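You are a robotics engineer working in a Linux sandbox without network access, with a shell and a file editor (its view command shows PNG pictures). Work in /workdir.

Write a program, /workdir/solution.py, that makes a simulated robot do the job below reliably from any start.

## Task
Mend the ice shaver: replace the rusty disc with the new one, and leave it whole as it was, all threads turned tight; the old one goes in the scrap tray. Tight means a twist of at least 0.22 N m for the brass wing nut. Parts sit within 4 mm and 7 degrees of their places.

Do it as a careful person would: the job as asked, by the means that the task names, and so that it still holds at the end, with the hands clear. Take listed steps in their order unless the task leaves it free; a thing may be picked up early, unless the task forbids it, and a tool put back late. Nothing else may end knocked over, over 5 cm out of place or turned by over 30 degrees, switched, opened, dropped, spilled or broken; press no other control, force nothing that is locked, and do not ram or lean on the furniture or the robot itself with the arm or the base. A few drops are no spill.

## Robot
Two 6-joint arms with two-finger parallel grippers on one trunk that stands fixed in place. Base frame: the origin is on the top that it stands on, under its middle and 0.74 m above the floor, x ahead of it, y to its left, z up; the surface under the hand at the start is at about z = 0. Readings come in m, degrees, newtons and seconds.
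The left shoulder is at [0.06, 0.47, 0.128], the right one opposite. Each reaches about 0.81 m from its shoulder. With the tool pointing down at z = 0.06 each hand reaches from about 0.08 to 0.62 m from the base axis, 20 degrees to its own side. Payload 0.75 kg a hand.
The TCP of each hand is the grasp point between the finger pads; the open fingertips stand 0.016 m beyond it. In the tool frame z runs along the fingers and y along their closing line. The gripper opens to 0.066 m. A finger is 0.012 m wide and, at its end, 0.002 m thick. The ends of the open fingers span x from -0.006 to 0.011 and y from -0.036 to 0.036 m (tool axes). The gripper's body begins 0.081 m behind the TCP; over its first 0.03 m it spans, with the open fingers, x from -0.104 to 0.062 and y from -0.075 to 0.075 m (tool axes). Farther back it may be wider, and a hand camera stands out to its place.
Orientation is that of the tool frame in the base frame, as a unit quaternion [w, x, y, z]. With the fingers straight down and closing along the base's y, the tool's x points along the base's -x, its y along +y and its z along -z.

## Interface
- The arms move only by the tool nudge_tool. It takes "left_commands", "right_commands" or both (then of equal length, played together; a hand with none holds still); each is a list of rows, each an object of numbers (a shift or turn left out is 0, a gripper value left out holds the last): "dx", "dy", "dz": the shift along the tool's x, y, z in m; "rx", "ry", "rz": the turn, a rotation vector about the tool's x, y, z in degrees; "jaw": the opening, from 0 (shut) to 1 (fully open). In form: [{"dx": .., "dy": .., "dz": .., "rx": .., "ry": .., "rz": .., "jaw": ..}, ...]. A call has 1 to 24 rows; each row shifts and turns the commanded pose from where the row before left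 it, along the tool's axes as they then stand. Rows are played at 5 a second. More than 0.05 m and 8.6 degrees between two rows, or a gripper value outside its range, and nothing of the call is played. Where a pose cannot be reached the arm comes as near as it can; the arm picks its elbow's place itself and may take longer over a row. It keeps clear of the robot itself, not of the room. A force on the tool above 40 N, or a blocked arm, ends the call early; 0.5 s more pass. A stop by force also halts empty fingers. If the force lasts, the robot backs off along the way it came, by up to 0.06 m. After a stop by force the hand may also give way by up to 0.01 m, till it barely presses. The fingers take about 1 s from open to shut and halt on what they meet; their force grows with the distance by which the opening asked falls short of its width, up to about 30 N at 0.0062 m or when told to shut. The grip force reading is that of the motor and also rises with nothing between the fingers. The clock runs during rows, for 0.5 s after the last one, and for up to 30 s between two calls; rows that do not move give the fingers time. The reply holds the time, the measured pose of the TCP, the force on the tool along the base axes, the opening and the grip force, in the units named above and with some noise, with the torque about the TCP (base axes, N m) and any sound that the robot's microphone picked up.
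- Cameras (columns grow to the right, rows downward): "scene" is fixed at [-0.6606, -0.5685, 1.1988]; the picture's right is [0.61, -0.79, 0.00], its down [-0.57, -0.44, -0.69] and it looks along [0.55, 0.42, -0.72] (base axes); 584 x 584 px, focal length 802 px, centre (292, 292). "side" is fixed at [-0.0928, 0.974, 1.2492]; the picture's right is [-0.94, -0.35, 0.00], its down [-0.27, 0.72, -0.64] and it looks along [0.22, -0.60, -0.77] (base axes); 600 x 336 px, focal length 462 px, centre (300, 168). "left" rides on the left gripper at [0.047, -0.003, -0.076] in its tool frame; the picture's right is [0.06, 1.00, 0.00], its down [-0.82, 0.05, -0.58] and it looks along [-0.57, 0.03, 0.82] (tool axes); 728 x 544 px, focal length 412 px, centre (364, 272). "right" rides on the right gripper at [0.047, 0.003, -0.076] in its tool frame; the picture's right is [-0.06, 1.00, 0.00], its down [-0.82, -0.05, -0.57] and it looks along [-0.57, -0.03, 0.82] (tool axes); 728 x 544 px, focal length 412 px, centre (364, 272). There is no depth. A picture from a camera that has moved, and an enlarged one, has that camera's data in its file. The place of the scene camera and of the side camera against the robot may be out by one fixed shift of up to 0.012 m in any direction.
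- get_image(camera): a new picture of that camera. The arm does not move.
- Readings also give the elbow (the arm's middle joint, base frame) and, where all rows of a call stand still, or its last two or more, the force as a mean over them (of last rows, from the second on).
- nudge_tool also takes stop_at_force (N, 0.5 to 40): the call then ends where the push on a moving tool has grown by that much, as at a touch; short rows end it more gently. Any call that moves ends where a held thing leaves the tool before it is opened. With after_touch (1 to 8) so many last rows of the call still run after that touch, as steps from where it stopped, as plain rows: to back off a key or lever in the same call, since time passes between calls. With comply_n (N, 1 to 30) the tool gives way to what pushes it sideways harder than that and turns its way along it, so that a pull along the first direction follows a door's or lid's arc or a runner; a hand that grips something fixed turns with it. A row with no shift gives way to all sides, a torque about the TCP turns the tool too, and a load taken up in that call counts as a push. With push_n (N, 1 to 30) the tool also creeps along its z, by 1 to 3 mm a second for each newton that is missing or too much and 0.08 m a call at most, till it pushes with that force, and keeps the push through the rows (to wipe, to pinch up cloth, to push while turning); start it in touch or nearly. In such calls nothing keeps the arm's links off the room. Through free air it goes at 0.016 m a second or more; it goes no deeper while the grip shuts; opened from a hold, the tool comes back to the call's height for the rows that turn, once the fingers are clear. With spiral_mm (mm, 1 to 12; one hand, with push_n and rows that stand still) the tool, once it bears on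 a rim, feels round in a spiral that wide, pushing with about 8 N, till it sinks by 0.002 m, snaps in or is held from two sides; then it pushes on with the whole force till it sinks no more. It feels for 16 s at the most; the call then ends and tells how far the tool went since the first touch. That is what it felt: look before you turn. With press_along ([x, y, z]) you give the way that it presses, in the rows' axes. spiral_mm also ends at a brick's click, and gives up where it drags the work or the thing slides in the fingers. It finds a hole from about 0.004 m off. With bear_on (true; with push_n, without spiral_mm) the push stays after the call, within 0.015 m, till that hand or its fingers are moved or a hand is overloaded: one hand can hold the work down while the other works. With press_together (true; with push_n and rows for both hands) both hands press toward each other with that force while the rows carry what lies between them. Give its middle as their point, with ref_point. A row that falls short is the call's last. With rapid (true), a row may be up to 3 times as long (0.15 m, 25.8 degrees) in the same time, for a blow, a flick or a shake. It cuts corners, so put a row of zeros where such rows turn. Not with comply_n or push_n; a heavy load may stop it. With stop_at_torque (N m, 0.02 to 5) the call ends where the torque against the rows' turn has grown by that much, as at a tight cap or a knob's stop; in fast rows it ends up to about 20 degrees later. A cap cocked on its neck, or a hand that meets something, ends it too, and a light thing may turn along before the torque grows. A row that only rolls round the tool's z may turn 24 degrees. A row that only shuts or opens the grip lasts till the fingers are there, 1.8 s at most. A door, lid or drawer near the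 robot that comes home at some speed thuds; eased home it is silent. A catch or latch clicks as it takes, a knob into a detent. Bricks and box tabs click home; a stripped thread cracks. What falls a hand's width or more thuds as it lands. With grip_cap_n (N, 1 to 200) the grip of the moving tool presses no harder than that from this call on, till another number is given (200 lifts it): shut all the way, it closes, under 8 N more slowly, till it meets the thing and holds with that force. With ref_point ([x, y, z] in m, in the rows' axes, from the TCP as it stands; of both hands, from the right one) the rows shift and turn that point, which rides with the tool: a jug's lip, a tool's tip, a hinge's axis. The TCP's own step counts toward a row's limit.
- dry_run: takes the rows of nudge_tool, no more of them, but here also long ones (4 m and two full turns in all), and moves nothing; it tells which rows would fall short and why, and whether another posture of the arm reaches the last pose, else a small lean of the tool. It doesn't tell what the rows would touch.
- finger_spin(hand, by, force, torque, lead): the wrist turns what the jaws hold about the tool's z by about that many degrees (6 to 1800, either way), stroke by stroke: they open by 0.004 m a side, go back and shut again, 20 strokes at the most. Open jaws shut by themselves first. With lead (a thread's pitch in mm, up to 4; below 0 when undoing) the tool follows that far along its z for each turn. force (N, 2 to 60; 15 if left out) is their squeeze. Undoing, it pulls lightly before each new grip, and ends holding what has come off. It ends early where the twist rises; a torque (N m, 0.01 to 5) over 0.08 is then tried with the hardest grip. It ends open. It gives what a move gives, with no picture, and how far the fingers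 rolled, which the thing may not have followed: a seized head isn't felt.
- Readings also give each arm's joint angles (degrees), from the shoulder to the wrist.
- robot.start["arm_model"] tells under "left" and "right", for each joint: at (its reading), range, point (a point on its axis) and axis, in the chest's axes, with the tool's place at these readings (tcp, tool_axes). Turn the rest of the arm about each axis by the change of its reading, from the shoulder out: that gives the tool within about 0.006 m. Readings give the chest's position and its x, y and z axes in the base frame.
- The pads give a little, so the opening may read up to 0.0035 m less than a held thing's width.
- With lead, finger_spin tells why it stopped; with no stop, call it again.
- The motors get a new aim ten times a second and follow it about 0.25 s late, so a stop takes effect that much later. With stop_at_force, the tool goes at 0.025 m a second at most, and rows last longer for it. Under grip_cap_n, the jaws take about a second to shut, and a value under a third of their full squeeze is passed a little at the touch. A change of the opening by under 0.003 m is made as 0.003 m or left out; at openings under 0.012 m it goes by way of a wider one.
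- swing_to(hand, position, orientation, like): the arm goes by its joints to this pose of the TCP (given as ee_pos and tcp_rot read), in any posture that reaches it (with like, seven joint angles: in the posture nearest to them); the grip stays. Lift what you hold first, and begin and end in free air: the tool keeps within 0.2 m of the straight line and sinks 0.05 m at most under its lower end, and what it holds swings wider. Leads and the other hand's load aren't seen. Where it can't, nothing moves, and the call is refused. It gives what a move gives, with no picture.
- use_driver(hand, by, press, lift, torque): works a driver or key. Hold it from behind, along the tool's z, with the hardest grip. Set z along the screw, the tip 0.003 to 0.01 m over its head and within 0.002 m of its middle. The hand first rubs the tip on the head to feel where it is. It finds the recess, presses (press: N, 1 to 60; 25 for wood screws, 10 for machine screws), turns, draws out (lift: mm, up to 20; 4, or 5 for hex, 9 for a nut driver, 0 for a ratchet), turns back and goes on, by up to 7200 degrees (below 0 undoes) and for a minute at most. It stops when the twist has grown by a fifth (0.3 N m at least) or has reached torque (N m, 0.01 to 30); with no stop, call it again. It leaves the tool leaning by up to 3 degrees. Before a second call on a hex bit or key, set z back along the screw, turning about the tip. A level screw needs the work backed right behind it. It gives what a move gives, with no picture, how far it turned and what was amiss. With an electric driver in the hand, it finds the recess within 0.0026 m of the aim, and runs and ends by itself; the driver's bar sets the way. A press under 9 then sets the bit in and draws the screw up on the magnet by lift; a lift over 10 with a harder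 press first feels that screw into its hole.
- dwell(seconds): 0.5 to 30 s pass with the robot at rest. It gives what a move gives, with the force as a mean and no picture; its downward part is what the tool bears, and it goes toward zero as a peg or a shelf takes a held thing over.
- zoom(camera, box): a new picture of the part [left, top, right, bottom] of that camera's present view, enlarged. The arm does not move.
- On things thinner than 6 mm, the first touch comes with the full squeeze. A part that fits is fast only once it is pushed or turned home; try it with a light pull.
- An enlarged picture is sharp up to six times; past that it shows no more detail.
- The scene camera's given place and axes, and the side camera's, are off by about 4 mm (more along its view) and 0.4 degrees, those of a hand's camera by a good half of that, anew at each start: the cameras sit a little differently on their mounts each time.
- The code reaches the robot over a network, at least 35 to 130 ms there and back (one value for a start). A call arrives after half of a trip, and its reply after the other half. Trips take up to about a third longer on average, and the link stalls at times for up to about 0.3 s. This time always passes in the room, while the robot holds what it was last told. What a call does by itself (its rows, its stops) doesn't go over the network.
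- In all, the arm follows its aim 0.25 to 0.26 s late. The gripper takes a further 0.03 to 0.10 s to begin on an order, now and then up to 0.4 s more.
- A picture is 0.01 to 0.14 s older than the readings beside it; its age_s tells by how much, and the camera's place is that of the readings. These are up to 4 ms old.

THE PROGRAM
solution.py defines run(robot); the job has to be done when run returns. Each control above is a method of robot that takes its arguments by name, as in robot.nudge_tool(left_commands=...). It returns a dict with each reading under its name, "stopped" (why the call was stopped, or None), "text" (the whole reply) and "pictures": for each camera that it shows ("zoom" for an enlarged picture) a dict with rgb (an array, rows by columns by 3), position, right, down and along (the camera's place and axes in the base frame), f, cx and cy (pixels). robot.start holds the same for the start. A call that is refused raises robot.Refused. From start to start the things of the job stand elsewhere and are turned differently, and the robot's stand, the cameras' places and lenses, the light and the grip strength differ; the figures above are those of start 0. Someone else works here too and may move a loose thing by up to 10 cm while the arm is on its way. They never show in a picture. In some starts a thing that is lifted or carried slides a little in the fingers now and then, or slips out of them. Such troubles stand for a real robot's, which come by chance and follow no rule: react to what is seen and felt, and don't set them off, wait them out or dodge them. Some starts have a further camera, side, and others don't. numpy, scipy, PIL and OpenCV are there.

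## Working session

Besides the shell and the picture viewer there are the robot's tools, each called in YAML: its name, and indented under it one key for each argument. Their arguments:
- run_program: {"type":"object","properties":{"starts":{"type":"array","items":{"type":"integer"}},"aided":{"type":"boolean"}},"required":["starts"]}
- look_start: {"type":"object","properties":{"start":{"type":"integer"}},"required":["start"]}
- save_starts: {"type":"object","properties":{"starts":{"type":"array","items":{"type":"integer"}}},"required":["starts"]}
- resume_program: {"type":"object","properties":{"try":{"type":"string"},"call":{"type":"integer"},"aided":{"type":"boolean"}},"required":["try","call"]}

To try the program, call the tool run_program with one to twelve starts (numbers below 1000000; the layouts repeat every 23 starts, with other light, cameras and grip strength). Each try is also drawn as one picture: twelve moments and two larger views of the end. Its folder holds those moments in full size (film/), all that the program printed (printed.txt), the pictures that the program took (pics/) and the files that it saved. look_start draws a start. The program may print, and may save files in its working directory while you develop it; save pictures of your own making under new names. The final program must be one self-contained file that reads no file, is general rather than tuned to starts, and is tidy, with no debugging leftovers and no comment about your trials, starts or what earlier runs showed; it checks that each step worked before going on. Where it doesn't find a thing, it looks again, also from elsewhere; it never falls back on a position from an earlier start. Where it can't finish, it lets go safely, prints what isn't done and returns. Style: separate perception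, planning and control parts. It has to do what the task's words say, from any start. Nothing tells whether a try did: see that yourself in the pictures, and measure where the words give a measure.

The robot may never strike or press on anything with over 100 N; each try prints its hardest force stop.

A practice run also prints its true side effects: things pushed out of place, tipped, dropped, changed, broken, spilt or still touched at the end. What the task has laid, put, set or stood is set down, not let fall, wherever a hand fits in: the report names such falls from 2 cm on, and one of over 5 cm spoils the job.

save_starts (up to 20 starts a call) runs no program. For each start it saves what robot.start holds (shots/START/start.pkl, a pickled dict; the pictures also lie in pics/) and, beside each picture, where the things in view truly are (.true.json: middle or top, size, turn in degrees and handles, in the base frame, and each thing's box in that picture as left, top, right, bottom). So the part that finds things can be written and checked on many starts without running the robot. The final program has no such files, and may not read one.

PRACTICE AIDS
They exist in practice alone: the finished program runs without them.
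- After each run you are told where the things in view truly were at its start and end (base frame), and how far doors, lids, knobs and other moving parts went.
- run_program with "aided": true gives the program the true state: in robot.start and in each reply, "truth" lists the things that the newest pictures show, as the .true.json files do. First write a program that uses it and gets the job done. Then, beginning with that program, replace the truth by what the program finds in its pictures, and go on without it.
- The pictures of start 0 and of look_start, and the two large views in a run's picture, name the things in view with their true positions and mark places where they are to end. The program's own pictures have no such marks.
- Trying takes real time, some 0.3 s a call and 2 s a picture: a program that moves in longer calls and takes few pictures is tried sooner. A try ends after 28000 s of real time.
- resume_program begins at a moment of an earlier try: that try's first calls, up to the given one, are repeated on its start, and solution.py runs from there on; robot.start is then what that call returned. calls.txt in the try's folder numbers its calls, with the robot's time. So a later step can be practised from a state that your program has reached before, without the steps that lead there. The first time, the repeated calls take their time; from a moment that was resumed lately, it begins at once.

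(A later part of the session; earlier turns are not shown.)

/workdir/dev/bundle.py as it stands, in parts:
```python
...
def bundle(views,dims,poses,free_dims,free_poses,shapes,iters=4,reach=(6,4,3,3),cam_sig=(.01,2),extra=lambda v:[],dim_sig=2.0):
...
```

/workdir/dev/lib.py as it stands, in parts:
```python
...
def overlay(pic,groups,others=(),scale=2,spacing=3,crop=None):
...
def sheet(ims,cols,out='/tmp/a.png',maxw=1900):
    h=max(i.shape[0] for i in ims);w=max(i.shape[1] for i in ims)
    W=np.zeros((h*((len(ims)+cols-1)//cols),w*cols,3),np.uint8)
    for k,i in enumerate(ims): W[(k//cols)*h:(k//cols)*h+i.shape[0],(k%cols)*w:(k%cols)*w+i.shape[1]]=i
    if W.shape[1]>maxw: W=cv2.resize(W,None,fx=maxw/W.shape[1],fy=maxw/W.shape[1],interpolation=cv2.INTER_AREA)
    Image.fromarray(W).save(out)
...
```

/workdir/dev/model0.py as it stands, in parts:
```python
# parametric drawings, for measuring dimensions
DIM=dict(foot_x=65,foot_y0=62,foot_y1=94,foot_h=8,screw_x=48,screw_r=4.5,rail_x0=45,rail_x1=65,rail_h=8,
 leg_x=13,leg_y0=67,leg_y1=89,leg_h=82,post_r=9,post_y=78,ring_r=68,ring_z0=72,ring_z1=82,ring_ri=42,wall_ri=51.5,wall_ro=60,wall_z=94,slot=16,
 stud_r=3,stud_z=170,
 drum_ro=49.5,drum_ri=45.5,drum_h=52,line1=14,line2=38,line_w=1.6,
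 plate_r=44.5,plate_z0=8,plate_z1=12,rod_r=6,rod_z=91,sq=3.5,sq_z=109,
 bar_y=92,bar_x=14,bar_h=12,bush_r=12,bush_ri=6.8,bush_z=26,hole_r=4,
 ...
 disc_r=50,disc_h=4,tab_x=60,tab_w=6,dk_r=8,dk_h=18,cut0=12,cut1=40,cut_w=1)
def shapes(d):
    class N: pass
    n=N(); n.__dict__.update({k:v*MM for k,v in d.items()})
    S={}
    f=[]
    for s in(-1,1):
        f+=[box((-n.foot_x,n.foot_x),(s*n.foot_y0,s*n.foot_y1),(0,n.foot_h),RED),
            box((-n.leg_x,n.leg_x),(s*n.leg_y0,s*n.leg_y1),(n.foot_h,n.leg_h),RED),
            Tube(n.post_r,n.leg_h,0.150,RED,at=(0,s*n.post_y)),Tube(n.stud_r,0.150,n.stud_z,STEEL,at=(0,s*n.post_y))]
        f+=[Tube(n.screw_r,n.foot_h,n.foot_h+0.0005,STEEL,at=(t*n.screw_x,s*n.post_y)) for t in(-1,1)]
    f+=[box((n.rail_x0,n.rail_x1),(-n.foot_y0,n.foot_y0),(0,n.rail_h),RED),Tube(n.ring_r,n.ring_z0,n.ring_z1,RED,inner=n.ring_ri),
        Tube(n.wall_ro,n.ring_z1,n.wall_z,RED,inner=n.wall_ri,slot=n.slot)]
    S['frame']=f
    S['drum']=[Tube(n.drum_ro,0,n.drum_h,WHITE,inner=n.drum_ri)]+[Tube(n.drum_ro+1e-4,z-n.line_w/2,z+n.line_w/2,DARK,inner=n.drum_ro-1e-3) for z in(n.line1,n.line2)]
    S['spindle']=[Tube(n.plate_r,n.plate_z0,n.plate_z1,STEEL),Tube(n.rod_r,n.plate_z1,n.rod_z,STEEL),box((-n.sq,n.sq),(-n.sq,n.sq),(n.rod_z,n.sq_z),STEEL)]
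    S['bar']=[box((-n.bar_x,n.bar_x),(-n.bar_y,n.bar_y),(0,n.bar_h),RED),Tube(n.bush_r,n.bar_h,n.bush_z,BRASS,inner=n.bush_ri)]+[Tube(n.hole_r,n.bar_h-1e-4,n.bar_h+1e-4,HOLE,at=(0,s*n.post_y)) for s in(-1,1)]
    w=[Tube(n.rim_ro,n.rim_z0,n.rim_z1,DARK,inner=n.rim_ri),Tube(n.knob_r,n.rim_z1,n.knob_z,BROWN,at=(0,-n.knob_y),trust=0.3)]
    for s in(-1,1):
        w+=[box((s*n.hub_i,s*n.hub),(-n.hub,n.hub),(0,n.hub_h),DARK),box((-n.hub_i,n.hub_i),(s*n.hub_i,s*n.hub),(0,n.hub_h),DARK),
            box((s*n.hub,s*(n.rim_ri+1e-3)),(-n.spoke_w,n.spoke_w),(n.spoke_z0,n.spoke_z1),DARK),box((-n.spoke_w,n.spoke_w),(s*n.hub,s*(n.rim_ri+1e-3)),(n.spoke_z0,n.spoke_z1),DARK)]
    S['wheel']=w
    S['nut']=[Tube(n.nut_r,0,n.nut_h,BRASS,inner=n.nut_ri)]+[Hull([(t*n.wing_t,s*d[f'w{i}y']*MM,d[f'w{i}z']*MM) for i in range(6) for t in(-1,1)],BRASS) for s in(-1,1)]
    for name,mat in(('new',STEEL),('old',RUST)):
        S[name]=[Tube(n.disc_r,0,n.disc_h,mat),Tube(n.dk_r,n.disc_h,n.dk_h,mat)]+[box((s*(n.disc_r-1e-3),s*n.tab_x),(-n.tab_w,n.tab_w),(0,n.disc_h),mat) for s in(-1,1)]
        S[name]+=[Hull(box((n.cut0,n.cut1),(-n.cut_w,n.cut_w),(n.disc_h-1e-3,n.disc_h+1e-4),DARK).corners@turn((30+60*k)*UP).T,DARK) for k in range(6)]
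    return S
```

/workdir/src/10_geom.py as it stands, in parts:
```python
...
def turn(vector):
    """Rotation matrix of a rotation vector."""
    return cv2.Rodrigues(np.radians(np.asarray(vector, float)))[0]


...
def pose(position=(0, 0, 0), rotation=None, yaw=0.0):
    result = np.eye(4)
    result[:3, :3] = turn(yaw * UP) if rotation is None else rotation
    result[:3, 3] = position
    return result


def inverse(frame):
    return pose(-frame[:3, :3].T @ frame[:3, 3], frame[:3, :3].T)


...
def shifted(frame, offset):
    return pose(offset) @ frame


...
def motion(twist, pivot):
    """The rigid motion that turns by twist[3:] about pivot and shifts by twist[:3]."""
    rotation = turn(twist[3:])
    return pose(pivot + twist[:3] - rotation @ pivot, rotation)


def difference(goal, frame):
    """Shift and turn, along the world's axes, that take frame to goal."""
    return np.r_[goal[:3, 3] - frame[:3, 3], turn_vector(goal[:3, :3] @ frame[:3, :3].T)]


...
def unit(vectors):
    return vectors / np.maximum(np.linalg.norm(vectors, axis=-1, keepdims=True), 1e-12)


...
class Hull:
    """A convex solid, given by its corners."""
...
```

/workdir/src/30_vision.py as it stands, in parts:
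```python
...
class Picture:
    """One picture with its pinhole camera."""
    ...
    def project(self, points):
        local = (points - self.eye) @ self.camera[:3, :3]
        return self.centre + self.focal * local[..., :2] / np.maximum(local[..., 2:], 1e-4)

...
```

View /tmp/a.png

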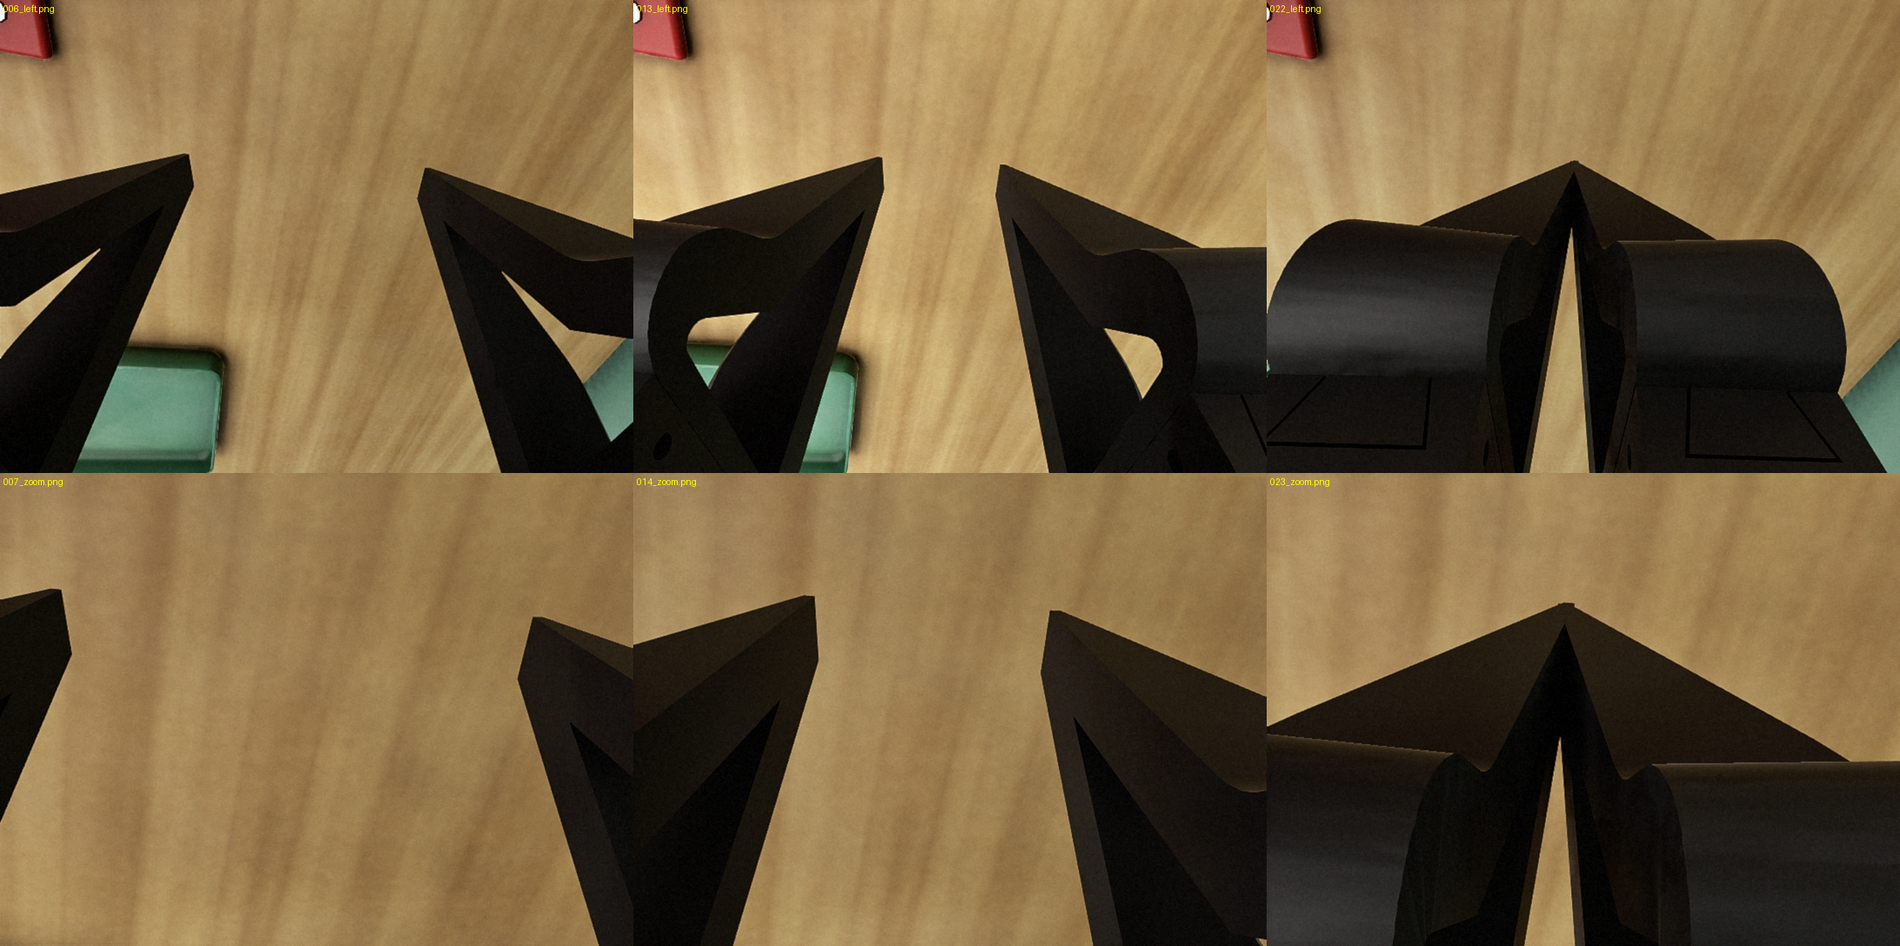

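```bash
cd /workdir; python3 - <<'E'
import re
s=open('dev/model0.py').read()
import pickle
dims,poses,cams=pickle.load(open('/tmp/b1.pkl','rb'))
dims={k:round(float(v),2) for k,v in dims.items()}
dims.update(screw_y=81.5,screw_r=4.5,rim_z0=2,rim_z1=11.4,hub_h=17.6,spoke_z0=4,spoke_z1=9.2,knob_z=38.5,rod_z=93)
dims.update(f_a=6,f_b=-6,f_t=1,f_z=16,f_c=22,f_d=-22,f_g=2,f_T=28,f_T2=28,m_x0=10,m_x1=30,m_z0=-70,m_z1=-45,m_y0=2,m_y1=25)
s='# parametric drawings, for measuring dimensions\nDIM='+repr(dims)+'\n'+s[s.index('def shapes'):]
s=s.replace("at=(t*n.screw_x,s*n.post_y)","at=(t*n.screw_x,s*n.screw_y)")
s=s.replace("    return S","""    for name,s in(('fp',1),('fm',-1)):
        S[name]=[Hull([(x,s*y,n.f_z) for x in(n.f_a,n.f_b) for y in(0,n.f_t)]+[(n.f_c,s*n.f_g,-.045),(n.f_d,s*n.f_g,-.045),(n.f_c,s*n.f_T,-.045),(n.f_d,s*n.f_T,-.045)],FINGER)]
    return S""")
open('dev/model0.py','w').write(s)
E
cat > /tmp/t3.py <<'E'
exec(open('/workdir/dev/lib.py').read()); exec(open('/workdir/dev/model0.py').read())
def rd(st,h='left'):
    q=st[h+'_tcp_rot']; return pose(st[h+'_ee_pos'],Rotation.from_quat([*q[1:],q[0]]).as_matrix())
for st in (3,4,10):
    shots=pickle.load(open(f'/workdir/runs/007_start{st}/shots.pkl','rb'))
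    M=[inverse(rd(s['state']))@Picture(s['pic']).camera for s in shots]
    d=np.array([difference(m,M[0]) for m in M]); print(st,shots[0]['pic']['f'],M[0],d.mean(0),d.std(0))
    # triangulate the tip corners from the dark mask
    pts={}
    for s in shots:
        if s['tag'].startswith('jawz') and s['state']['left_grip_width']>0.009:
            p=Picture(s['pic'],M[0]); m=(p.rgb.sum(2)<170).astype(np.uint8)
            cs,_=cv2.findContours(m,cv2.RETR_EXTERNAL,cv2.CHAIN_APPROX_NONE)
            print(s['tag'],s['state']['left_grip_width'])
            for c in cs:
                if len(c)>100 and st==3: print('   ',cv2.approxPolyDP(c,1.5,True)[:,0].tolist())
E
python3 /tmp/t3.py
```

```text
3 412.1 [[ 0.0585 -0.8155 -0.5758  0.0465]
 [ 0.9983  0.048   0.0334 -0.0017]
 [ 0.0004 -0.5767  0.8169 -0.0759]
 [ 0.      0.      0.      1.    ]] [ 0.     -0.0001 -0.0003 -0.0092  0.0843 -0.0224] [0.0005 0.0005 0.0002 0.0452 0.0498 0.0351]
jawz1 0.066
    [[612, 166], [595, 234], [596, 242], [689, 543], [727, 543], [727, 201], [625, 166]]
    [[69, 134], [57, 133], [0, 146], [0, 400], [82, 207]]
jawz0.75 0.0499
    [[550, 162], [547, 165], [534, 235], [612, 543], [727, 543], [727, 225], [559, 162]]
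    [[136, 138], [124, 137], [0, 169], [0, 543], [25, 542], [145, 210]]
jawz0.5 0.033
    [[479, 158], [469, 234], [529, 543], [722, 543], [719, 542], [715, 535], [727, 535], [727, 257], [490, 158]]
    [[207, 142], [190, 142], [0, 198], [0, 543], [114, 542], [212, 216]]
jawz0.3 0.02
    [[426, 155], [418, 226], [465, 543], [727, 543], [727, 347], [676, 348], [669, 346], [727, 344], [727, 288], [439, 156]]
    [[261, 145], [249, 144], [0, 226], [0, 543], [181, 543], [263, 218]]
jawz0.15 0.0099
    [[385, 153], [380, 231], [416, 543], [727, 543], [727, 340], [717, 342], [648, 341], [593, 342], [583, 344], [567, 341], [593, 339], [727, 338], [727, 318], [396, 153]]
    [[302, 147], [291, 146], [0, 253], [0, 306], [32, 310], [31, 312], [0, 309], [0, 543], [232, 543], [302, 221]]
jawz1 0.066
    [[613, 166], [595, 235], [688, 541], [689, 543], [727, 543], [727, 201], [719, 200], [624, 166]]
    [[68, 134], [58, 133], [0, 146], [0, 400], [81, 210]]
4 412.1 [[ 0.0601 -0.8174 -0.573   0.0467]
 [ 0.9982  0.0494  0.0342 -0.0013]
 [ 0.0004 -0.574   0.8189 -0.0762]
 [ 0.      0.      0.      1.    ]] [ 0.0002 -0.0004  0.0001 -0.0066 -0.042   0.0345] [0.0007 0.0004 0.0001 0.0438 0.0529 0.0395]
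jawz1 0.0659
jawz0.75 0.05
jawz0.5 0.0331
jawz0.3 0.0199
jawz0.15 0.0101
jawz1 0.0659
10 412.1 [[ 0.0583 -0.8162 -0.5749  0.0459]
 [ 0.9983  0.0477  0.0335 -0.0024]
 [ 0.0001 -0.5759  0.8175 -0.0757]
 [ 0.      0.      0.      1.    ]] [ 0.0001 -0.0002 -0.0004 -0.0017  0.0989 -0.0478] [0.0003 0.0006 0.0002 0.0505 0.0532 0.0447]
jawz1 0.066
jawz0.75 0.05
jawz0.5 0.033
jawz0.3 0.02
jawz0.15 0.01
jawz1 0.0656
```

```bash
cd /workdir; ls src dev runs; cat > /tmp/t3.py <<'E'
exec(open('/workdir/dev/lib.py').read()); exec(open('/workdir/dev/model0.py').read())
def rd(st,h='left'):
    q=st[h+'_tcp_rot']; return pose(st[h+'_ee_pos'],Rotation.from_quat([*q[1:],q[0]]).as_matrix())
st=3
shots=pickle.load(open(f'/workdir/runs/007_start{st}/shots.pkl','rb'))
am=pickle.load(open(f'/workdir/runs/007_start{st}/arm.pkl','rb'))['left']
print(am)
def fk(q):
    T=np.eye(4)
    for a,p,ax,x in zip(am['at'],am['point'],am['axis'],q):
        if any(ax): T=T@motion(np.r_[0,0,0,unit(np.array(ax))*(x-a)],np.array(p)+[0,0,0.128])
    return T@pose(np.array(am['tcp'])+[0,0,0.128],Rotation.from_matrix(np.array(am['tool_axes']).T).as_matrix())
M=[inverse(rd(s['state']))@Picture(s['pic']).camera for s in shots]
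for s,m in list(zip(shots,M))[10:36]:
    q=s['state']['left_joint angles']
    print(s['tag'],q,difference(m,M[0])*[1e3,1e3,1e3,1,1,1], difference(fk(q),rd(s['state']))*[1e3,1e3,1e3,1,1,1])
E
python3 /tmp/t3.py
```

```text
dev:
__pycache__
base.py
bundle.py
lib.py
model0.py

runs:
003_start3
004_start3
005_start3
006_start3
007_start10
007_start3
007_start4

src:
00_head.py
10_geom.py
20_shapes.py
30_vision.py
{'at': [7.46, -11.42, 0.01, 81.68, -0.09, 110.57, 7.43], 'range': [[-175.0, 175.0], [-104.0, 70.0], [0.0, 0.0], [2.0, 178.0], [-175.0, 175.0], [-105.0, 126.0], [-175.0, 175.0]], 'point': [[0.06, 0.47, -0.048], [0.06, 0.47, 0.0], [0.06, 0.47, 0.0], [0.059, 0.4701, 0.3059], [0.2456, 0.4457, 0.3734], [0.3389, 0.4335, 0.4072], [0.3374, 0.4338, 0.3025]], 'axis': [[0.0, 0.0, -1.0], [0.1299, 0.9915, 0.0], [0.0, 0.0, 0.0], [0.1299, 0.9915, 0.0], [-0.9333, 0.1223, -0.3378], [0.1293, 0.9916, 0.0015], [0.0142, -0.0034, 0.9999]], 'slides': [False, False, False, False, False, False, False], 'tcp': [0.3362, 0.4341, 0.2075], 'tool_axes': [[-0.9999, -0.0008, 0.0134], [-0.0007, 1.0, 0.0034], [-0.0134, 0.0034, -0.9999]]}
jaw0 [62.8, 37.6, 0.0, 54.7, -0.6, 88.1, -16.9] [-0.4412 -0.0878 -0.3954 -0.0628  0.1431 -0.0318] [-0.0775 -0.3031  0.4307  0.0754 -0.083   0.0181]
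jawz0 [62.8, 37.6, 0.0, 54.7, -0.6, 88.1, -16.9] [-0.4412 -0.0878 -0.3954 -0.0631  0.1447 -0.0312] [-0.0775 -0.3031  0.4307  0.0754 -0.083   0.0181]
jaw1 [62.8, 37.6, 0.0, 55.1, -0.6, 87.8, -16.9] [ 0.0528  0.0846 -0.4619 -0.0387  0.0575 -0.0425] [-0.2788  0.0879  0.1414  0.003  -0.0518  0.0143]
jawz1 [62.8, 37.6, 0.0, 55.1, -0.6, 87.8, -16.9] [ 0.0528  0.0846 -0.4619 -0.0387  0.0575 -0.0425] [-0.2788  0.0879  0.1414  0.003  -0.0518  0.0143]
K0 [69.0, -21.9, 0.0, 103.3, 0.5, 95.4, -20.1] [ 0.1013 -0.0344 -0.5536 -0.0469  0.0562 -0.0527] [ 0.1058  0.0541  0.4739 -0.0532 -0.0918  0.0723]
K1 [66.7, -12.8, 0.0, 96.5, 2.0, 94.1, -42.8] [ 0.6234  0.0297 -0.2786 -0.0306  0.0078  0.0473] [ 0.0442 -0.1056 -0.0408 -0.0543 -0.0005 -0.0084]
K2 [75.0, -11.5, 0.0, 94.3, 0.6, 94.3, -22.9] [ 0.6216  0.4345 -0.4003  0.0457  0.0511  0.0336] [-0.0299  0.2418 -0.1535  0.02    0.0265 -0.0541]
K3 [62.7, -1.7, 0.0, 74.9, 0.9, 106.9, -75.1] [ 0.9405 -0.2304 -0.2524 -0.0743  0.0734 -0.0534] [-0.4733 -0.2869 -0.2271 -0.0027 -0.0115  0.0378]
K4 [67.4, -22.2, 0.0, 99.8, 1.1, 100.5, -35.8] [ 0.4588  0.1308 -0.2946 -0.0591  0.006   0.011 ] [ 0.0783  0.0237  0.1515 -0.0448 -0.0589 -0.0505]
K5 [87.5, 8.2, 0.0, 67.5, -5.2, 104.9, 88.0] [-0.6383 -1.2639  0.0755  0.0875  0.1033 -0.0371] [-0.0952  0.2286 -0.1681 -0.0059 -0.0113  0.018 ]
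K6 [78.4, -5.8, 0.0, 81.6, -0.6, 104.2, -7.8] [-0.1425  0.0341 -0.2873  0.0732  0.0696 -0.0717] [0.028  0.1954 0.0936 0.0516 0.0718 0.1007]
K7 [92.5, -5.5, 0.0, 81.6, -1.0, 104.6, 72.3] [-0.4511 -1.3008 -0.3269 -0.0008  0.0841  0.0012] [-0.25   -0.1316  0.0496  0.0135 -0.0027  0.0109]
K8 [83.2, -19.4, 0.0, 94.0, -1.4, 102.8, 7.1] [-0.449  -0.1209 -0.1542  0.0008  0.1353 -0.0386] [-0.2254  0.093   0.1944  0.026   0.0219 -0.0277]
K9 [95.3, -16.3, 0.0, 96.9, -4.6, 96.8, 52.9] [-0.8935 -0.5428 -0.1184 -0.0299  0.0743 -0.0404] [ 0.2463  0.303  -0.2781  0.1072 -0.0162  0.065 ]
K10 [72.4, -12.0, 0.0, 87.2, 1.0, 102.4, -31.4] [ 0.2355  0.2837 -0.2586  0.0144  0.1442 -0.0428] [-0.2699 -0.1035 -0.4192  0.1308  0.0394 -0.026 ]
K11 [92.5, 8.5, 0.0, 63.4, -2.1, 109.0, 94.0] [-0.8263 -1.7235 -0.2027 -0.024   0.1438 -0.0938] [ 0.6282  0.0928  0.6503 -0.017  -0.0275  0.147 ]
K12 [82.7, -2.5, 0.0, 78.3, -1.2, 102.0, 5.7] [ 0.1703 -0.0134 -0.0869 -0.0688  0.0461 -0.0266] [ 0.056   0.334  -0.2944  0.048  -0.0666  0.0803]
K13 [67.7, 3.5, 0.0, 78.2, 2.3, 99.2, -92.4] [ 1.1994 -0.2774 -0.4129 -0.0661  0.1504  0.0005] [ 0.1288  0.1521  0.1145  0.0563 -0.0585  0.0065]
K14 [71.2, -20.3, 0.0, 96.8, 1.0, 100.3, -23.6] [ 0.2065  0.2624 -0.3802 -0.0137  0.1226 -0.0167] [ 0.0259  0.0848  0.3254 -0.0565  0.0035  0.0636]
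K15 [64.9, -4.2, 0.0, 85.5, -0.5, 98.9, -60.1] [ 1.0059  0.1599 -0.3426 -0.0081  0.0151 -0.054 ] [-0.1285  0.0787  0.1585 -0.1114  0.0628  0.092 ]
K16 [72.9, -17.0, 0.0, 93.7, 0.7, 101.0, -26.8] [ 0.4294  0.15   -0.2958 -0.0544  0.0353 -0.0127] [-0.3274  0.3249  0.0136 -0.006  -0.06    0.0122]
K17 [70.9, -11.7, 0.0, 87.3, 0.2, 103.3, -29.0] [ 0.2555  0.4718 -0.2707  0.0315  0.0849  0.0023] [-0.1288 -0.1156  0.1022  0.0139  0.0545 -0.0023]
K18 [75.5, -6.7, 0.0, 87.4, 1.6, 95.2, -29.6] [ 0.3326 -0.0705 -0.2949 -0.0379  0.0893 -0.0392] [-0.5381 -0.0727 -0.1039  0.0212  0.0135 -0.0559]
K19 [94.0, -10.7, 0.0, 88.3, -3.1, 102.9, 63.7] [-0.5143 -0.8852 -0.2266  0.0788  0.1029  0.0424] [ 0.2895 -0.0456  0.1664 -0.0912 -0.0324 -0.0368]
K20 [74.2, -12.1, 0.0, 93.2, 0.0, 97.8, -32.7] [ 0.1719  0.0751 -0.1766 -0.0902  0.09   -0.0037] [-0.1342 -0.062  -0.3095  0.0023 -0.0432 -0.0249]
K21 [91.0, -7.0, 0.0, 89.7, -4.4, 95.9, 59.4] [-0.746  -0.9623 -0.2073  0.0322  0.1032 -0.031 ] [ 0.3568 -0.157   0.2116 -0.0328 -0.0404  0.0502]
```

```bash
cd /workdir; cat > /tmp/t4.py <<'E'
exec(open('/workdir/dev/lib.py').read()); exec(open('/workdir/dev/model0.py').read()); exec(open('/workdir/dev/bundle.py').read())
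from scipy.optimize import least_squares
def rd(st,h='left'):
    q=st[h+'_tcp_rot']; return pose(st[h+'_ee_pos'],Rotation.from_quat([*q[1:],q[0]]).as_matrix())
def lines(p):
    # sub-pixel finger outline: for each finger the top-outer edge, tip edge, far edge
    g=p.rgb.sum(2); m=(g<170).astype(np.uint8)
    cs,_=cv2.findContours(m,cv2.RETR_EXTERNAL,cv2.CHAIN_APPROX_NONE)
    out={}
    for c in cs:
        if len(c)<200: continue
        P=cv2.approxPolyDP(c,1.5,True)[:,0]; s=1 if P[:,0].mean()>364 else -1
        top=P[P[:,1]<P[:,1].min()+4]; a=top[np.argmin(top[:,0]*s)]
        Q=P[(P[:,1]>a[1]+50)&(P[:,1]<a[1]+95)&(np.abs(P[:,0]-a[0])<30)]
        if len(Q): out[s]=(a,Q.mean(0))
    return out
for st in (3,4,10):
    shots=pickle.load(open(f'/workdir/runs/007_start{st}/shots.pkl','rb'))
    # rigid mount + world offset
    T=[rd(s['state']) for s in shots]; Cm=[Picture(s['pic']).camera for s in shots]
    A=np.vstack([np.c_[t[:3,:3],np.eye(3)[:,:2]] for t in T]); b=np.concatenate([c[:3,3]-t[:3,3] for t,c in zip(T,Cm)])
    x=np.linalg.lstsq(A,b,rcond=None)[0]; print(st,'mount,world',x*1e3,(A@x-b).std()*1e3)
    Rm=Rotation.from_matrix([(inverse(t)@c)[:3,:3] for t,c in zip(T,Cm)]).mean(); print('  rot',Rm.as_rotvec(degrees=True))
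    M=pose(x[:3],Rm.as_matrix())
    obs=[(Picture(s['pic'],M),s['state']['left_grip_width']) for s in shots if s['tag'].startswith('jawz') and s['state']['left_grip_width']>0.009]
    for sgn in (1,-1):
      for k in (0,1):
        def res(X): return np.concatenate([p.project(X+[0,sgn*w/2,0])-lines(p)[sgn][k] for p,w in obs if sgn in lines(p)])
        r=least_squares(res,[0,0,0.016],x_scale=1e-3); print('  ',sgn,k,r.x*1e3,r.fun.std())
E
python3 /tmp/t4.py
```

```text
3 mount,world [ 46.922   -2.8312 -76.1649   1.1916  -0.3969] 0.17519118505453699
  rot [-28.0956 -26.4976  83.6719]
   1 0 [ 6.2946 -2.8026 17.8369] 0.8393749971564428
   1 1 [-3.7545 -2.7202 17.7233] 1.8783554690388973
   -1 0 [ 6.5488 -2.9226 17.8108] 0.30131262691985333
   -1 1 [-3.459  -2.7921 17.948 ] 0.9081209781701302
4 mount,world [ 46.9367  -2.8664 -76.1803   1.3533   0.1308] 0.1525089794496976
  rot [-28.04   -26.4457  83.6464]
   1 0 [ 6.8102  0.7434 15.895 ] 0.19044178643035933
   1 1 [-3.5789  0.9146 16.1621] 1.2763401672462469
   -1 0 [ 7.3712  0.7623 15.2564] 0.6514957347908397
   -1 1 [-2.8474  0.8021 15.735 ] 1.246687070327208
10 mount,world [ 46.959   -2.7676 -76.0902   0.2675  -1.1385] 0.16714909203243436
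  rot [-28.0455 -26.4275  83.6714]
   1 0 [ 5.9491 -1.4366 17.0764] 0.5155612165497493
   1 1 [-3.9589 -1.4687 16.5919] 0.9479128149649122
   -1 0 [ 5.9692 -1.5096 17.2959] 0.47386829433968264
   -1 1 [-3.8717 -1.3206 16.7566] 0.8768086366795322
```

```bash
cd /workdir; python3 - <<'E'
s=open('dev/model0.py').read()
s=s.replace("[(n.f_c,s*n.f_g,-.045),(n.f_d,s*n.f_g,-.045),(n.f_c,s*n.f_T,-.045),(n.f_d,s*n.f_T,-.045)],FINGER)]",
"[(n.f_c,s*n.f_g,-.045),(n.f_d,s*n.f_g,-.045),(n.f_c,s*n.f_T,-.045),(n.f_d,s*n.f_T,-.045)],FINGER),Hull([(x*MM,s*y*MM,z*MM) for y in(5.5,24) for x,z in((26,-45),(31,-50),(33,-58),(30,-72),(-20,-72),(-20,-45))],FINGER,0)]")
s+="\nDIM.update(f_a=6.4,f_b=-3.6,f_t=1.2,f_z=16.5,f_c=20,f_d=-18,f_g=2,f_T=25)\n"
open('dev/model0.py','w').write(s)
E
cat > /tmp/t5.py <<'E'
exec(open('/workdir/dev/lib.py').read()); exec(open('/workdir/dev/model0.py').read()); exec(open('/workdir/dev/bundle.py').read())
M0=pose([.04695,-.00282,-.07615],turn([-28.05,-26.45,83.67]))
views=[];poses={}; UPP=pose((0,0,1),turn([180,0,0]))
for st,off in ((3,(0,2.8,-1.3)),(4,(-.5,-.8,.8)),(10,(.4,1.45,-.5))):
    shots=pickle.load(open(f'/workdir/runs/007_start{st}/shots.pkl','rb'))
    for s in shots:
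        if s['tag'].startswith('jaw'):
            w=s['state']['left_grip_width']
            if w<0.005: continue
            poses[(w,1)]=UPP@pose((0,w/2,0));poses[(w,-1)]=UPP@pose((0,-w/2,0))
            views.append(dict(pic=Picture(s['pic'],UPP@shifted(M0,np.array(off)*MM)),key=st,parts=[('fp',(w,1)),('fm',(w,-1))],tag=s['tag']))
_ve=visible_edges
def visible_edges(p,b,o,sp=5):
    e,i=_ve(p,b,o,sp); k=np.abs(e.contrast).sum(1)>0
    return Edges(*[x[k] for x in e]),i[k]
dims=bundle(views,DIM,poses,'f_b f_t f_c f_d f_g f_T'.split(),{},shapes,iters=9,reach=(40,30,20,12,8,6,4,3,3),cam_sig=(.001,.2),dim_sig=8)
for k in(3,4,10): print(k,[difference(inverse(UPP)@v['pic'].camera,M0)*[1e3,1e3,1e3,1,1,1] for v in views if v['key']==k][0])
S=shapes(dims)
sheet([overlay(v['pic'],[Body([Hull(x.corners,FINGER) for x in S[a]],poses[k]) for a,k in v['parts']],scale=1) for v in views[:10:2]+views[13:14]],3)
E
python3 /tmp/t5.py
```

```text
0 support 0.8546478407306481
1 support 0.8974721440111336
2 support 0.9629193655126662
3 support 0.9853078815194052
4 support 0.9891351406674311
5 support 0.989350461839733
6 support 0.9899401268176915
7 support 0.9899009367951443
8 support 0.9899086521864243
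f_b=-3.75(0.04), f_t=1.50(0.07), f_c=17.59(0.14), f_d=-26.47(0.09), f_g=6.07(0.02), f_T=28.96(0.30)
3 [-1.4643  2.6894 -2.1849  0.0039  0.7719 -0.1203]
4 [-1.9201 -1.3648 -0.359  -0.1687  0.8419 -0.3278]
10 [-1.0744  1.3385 -1.4265 -0.0466  0.9119 -0.0729]
```

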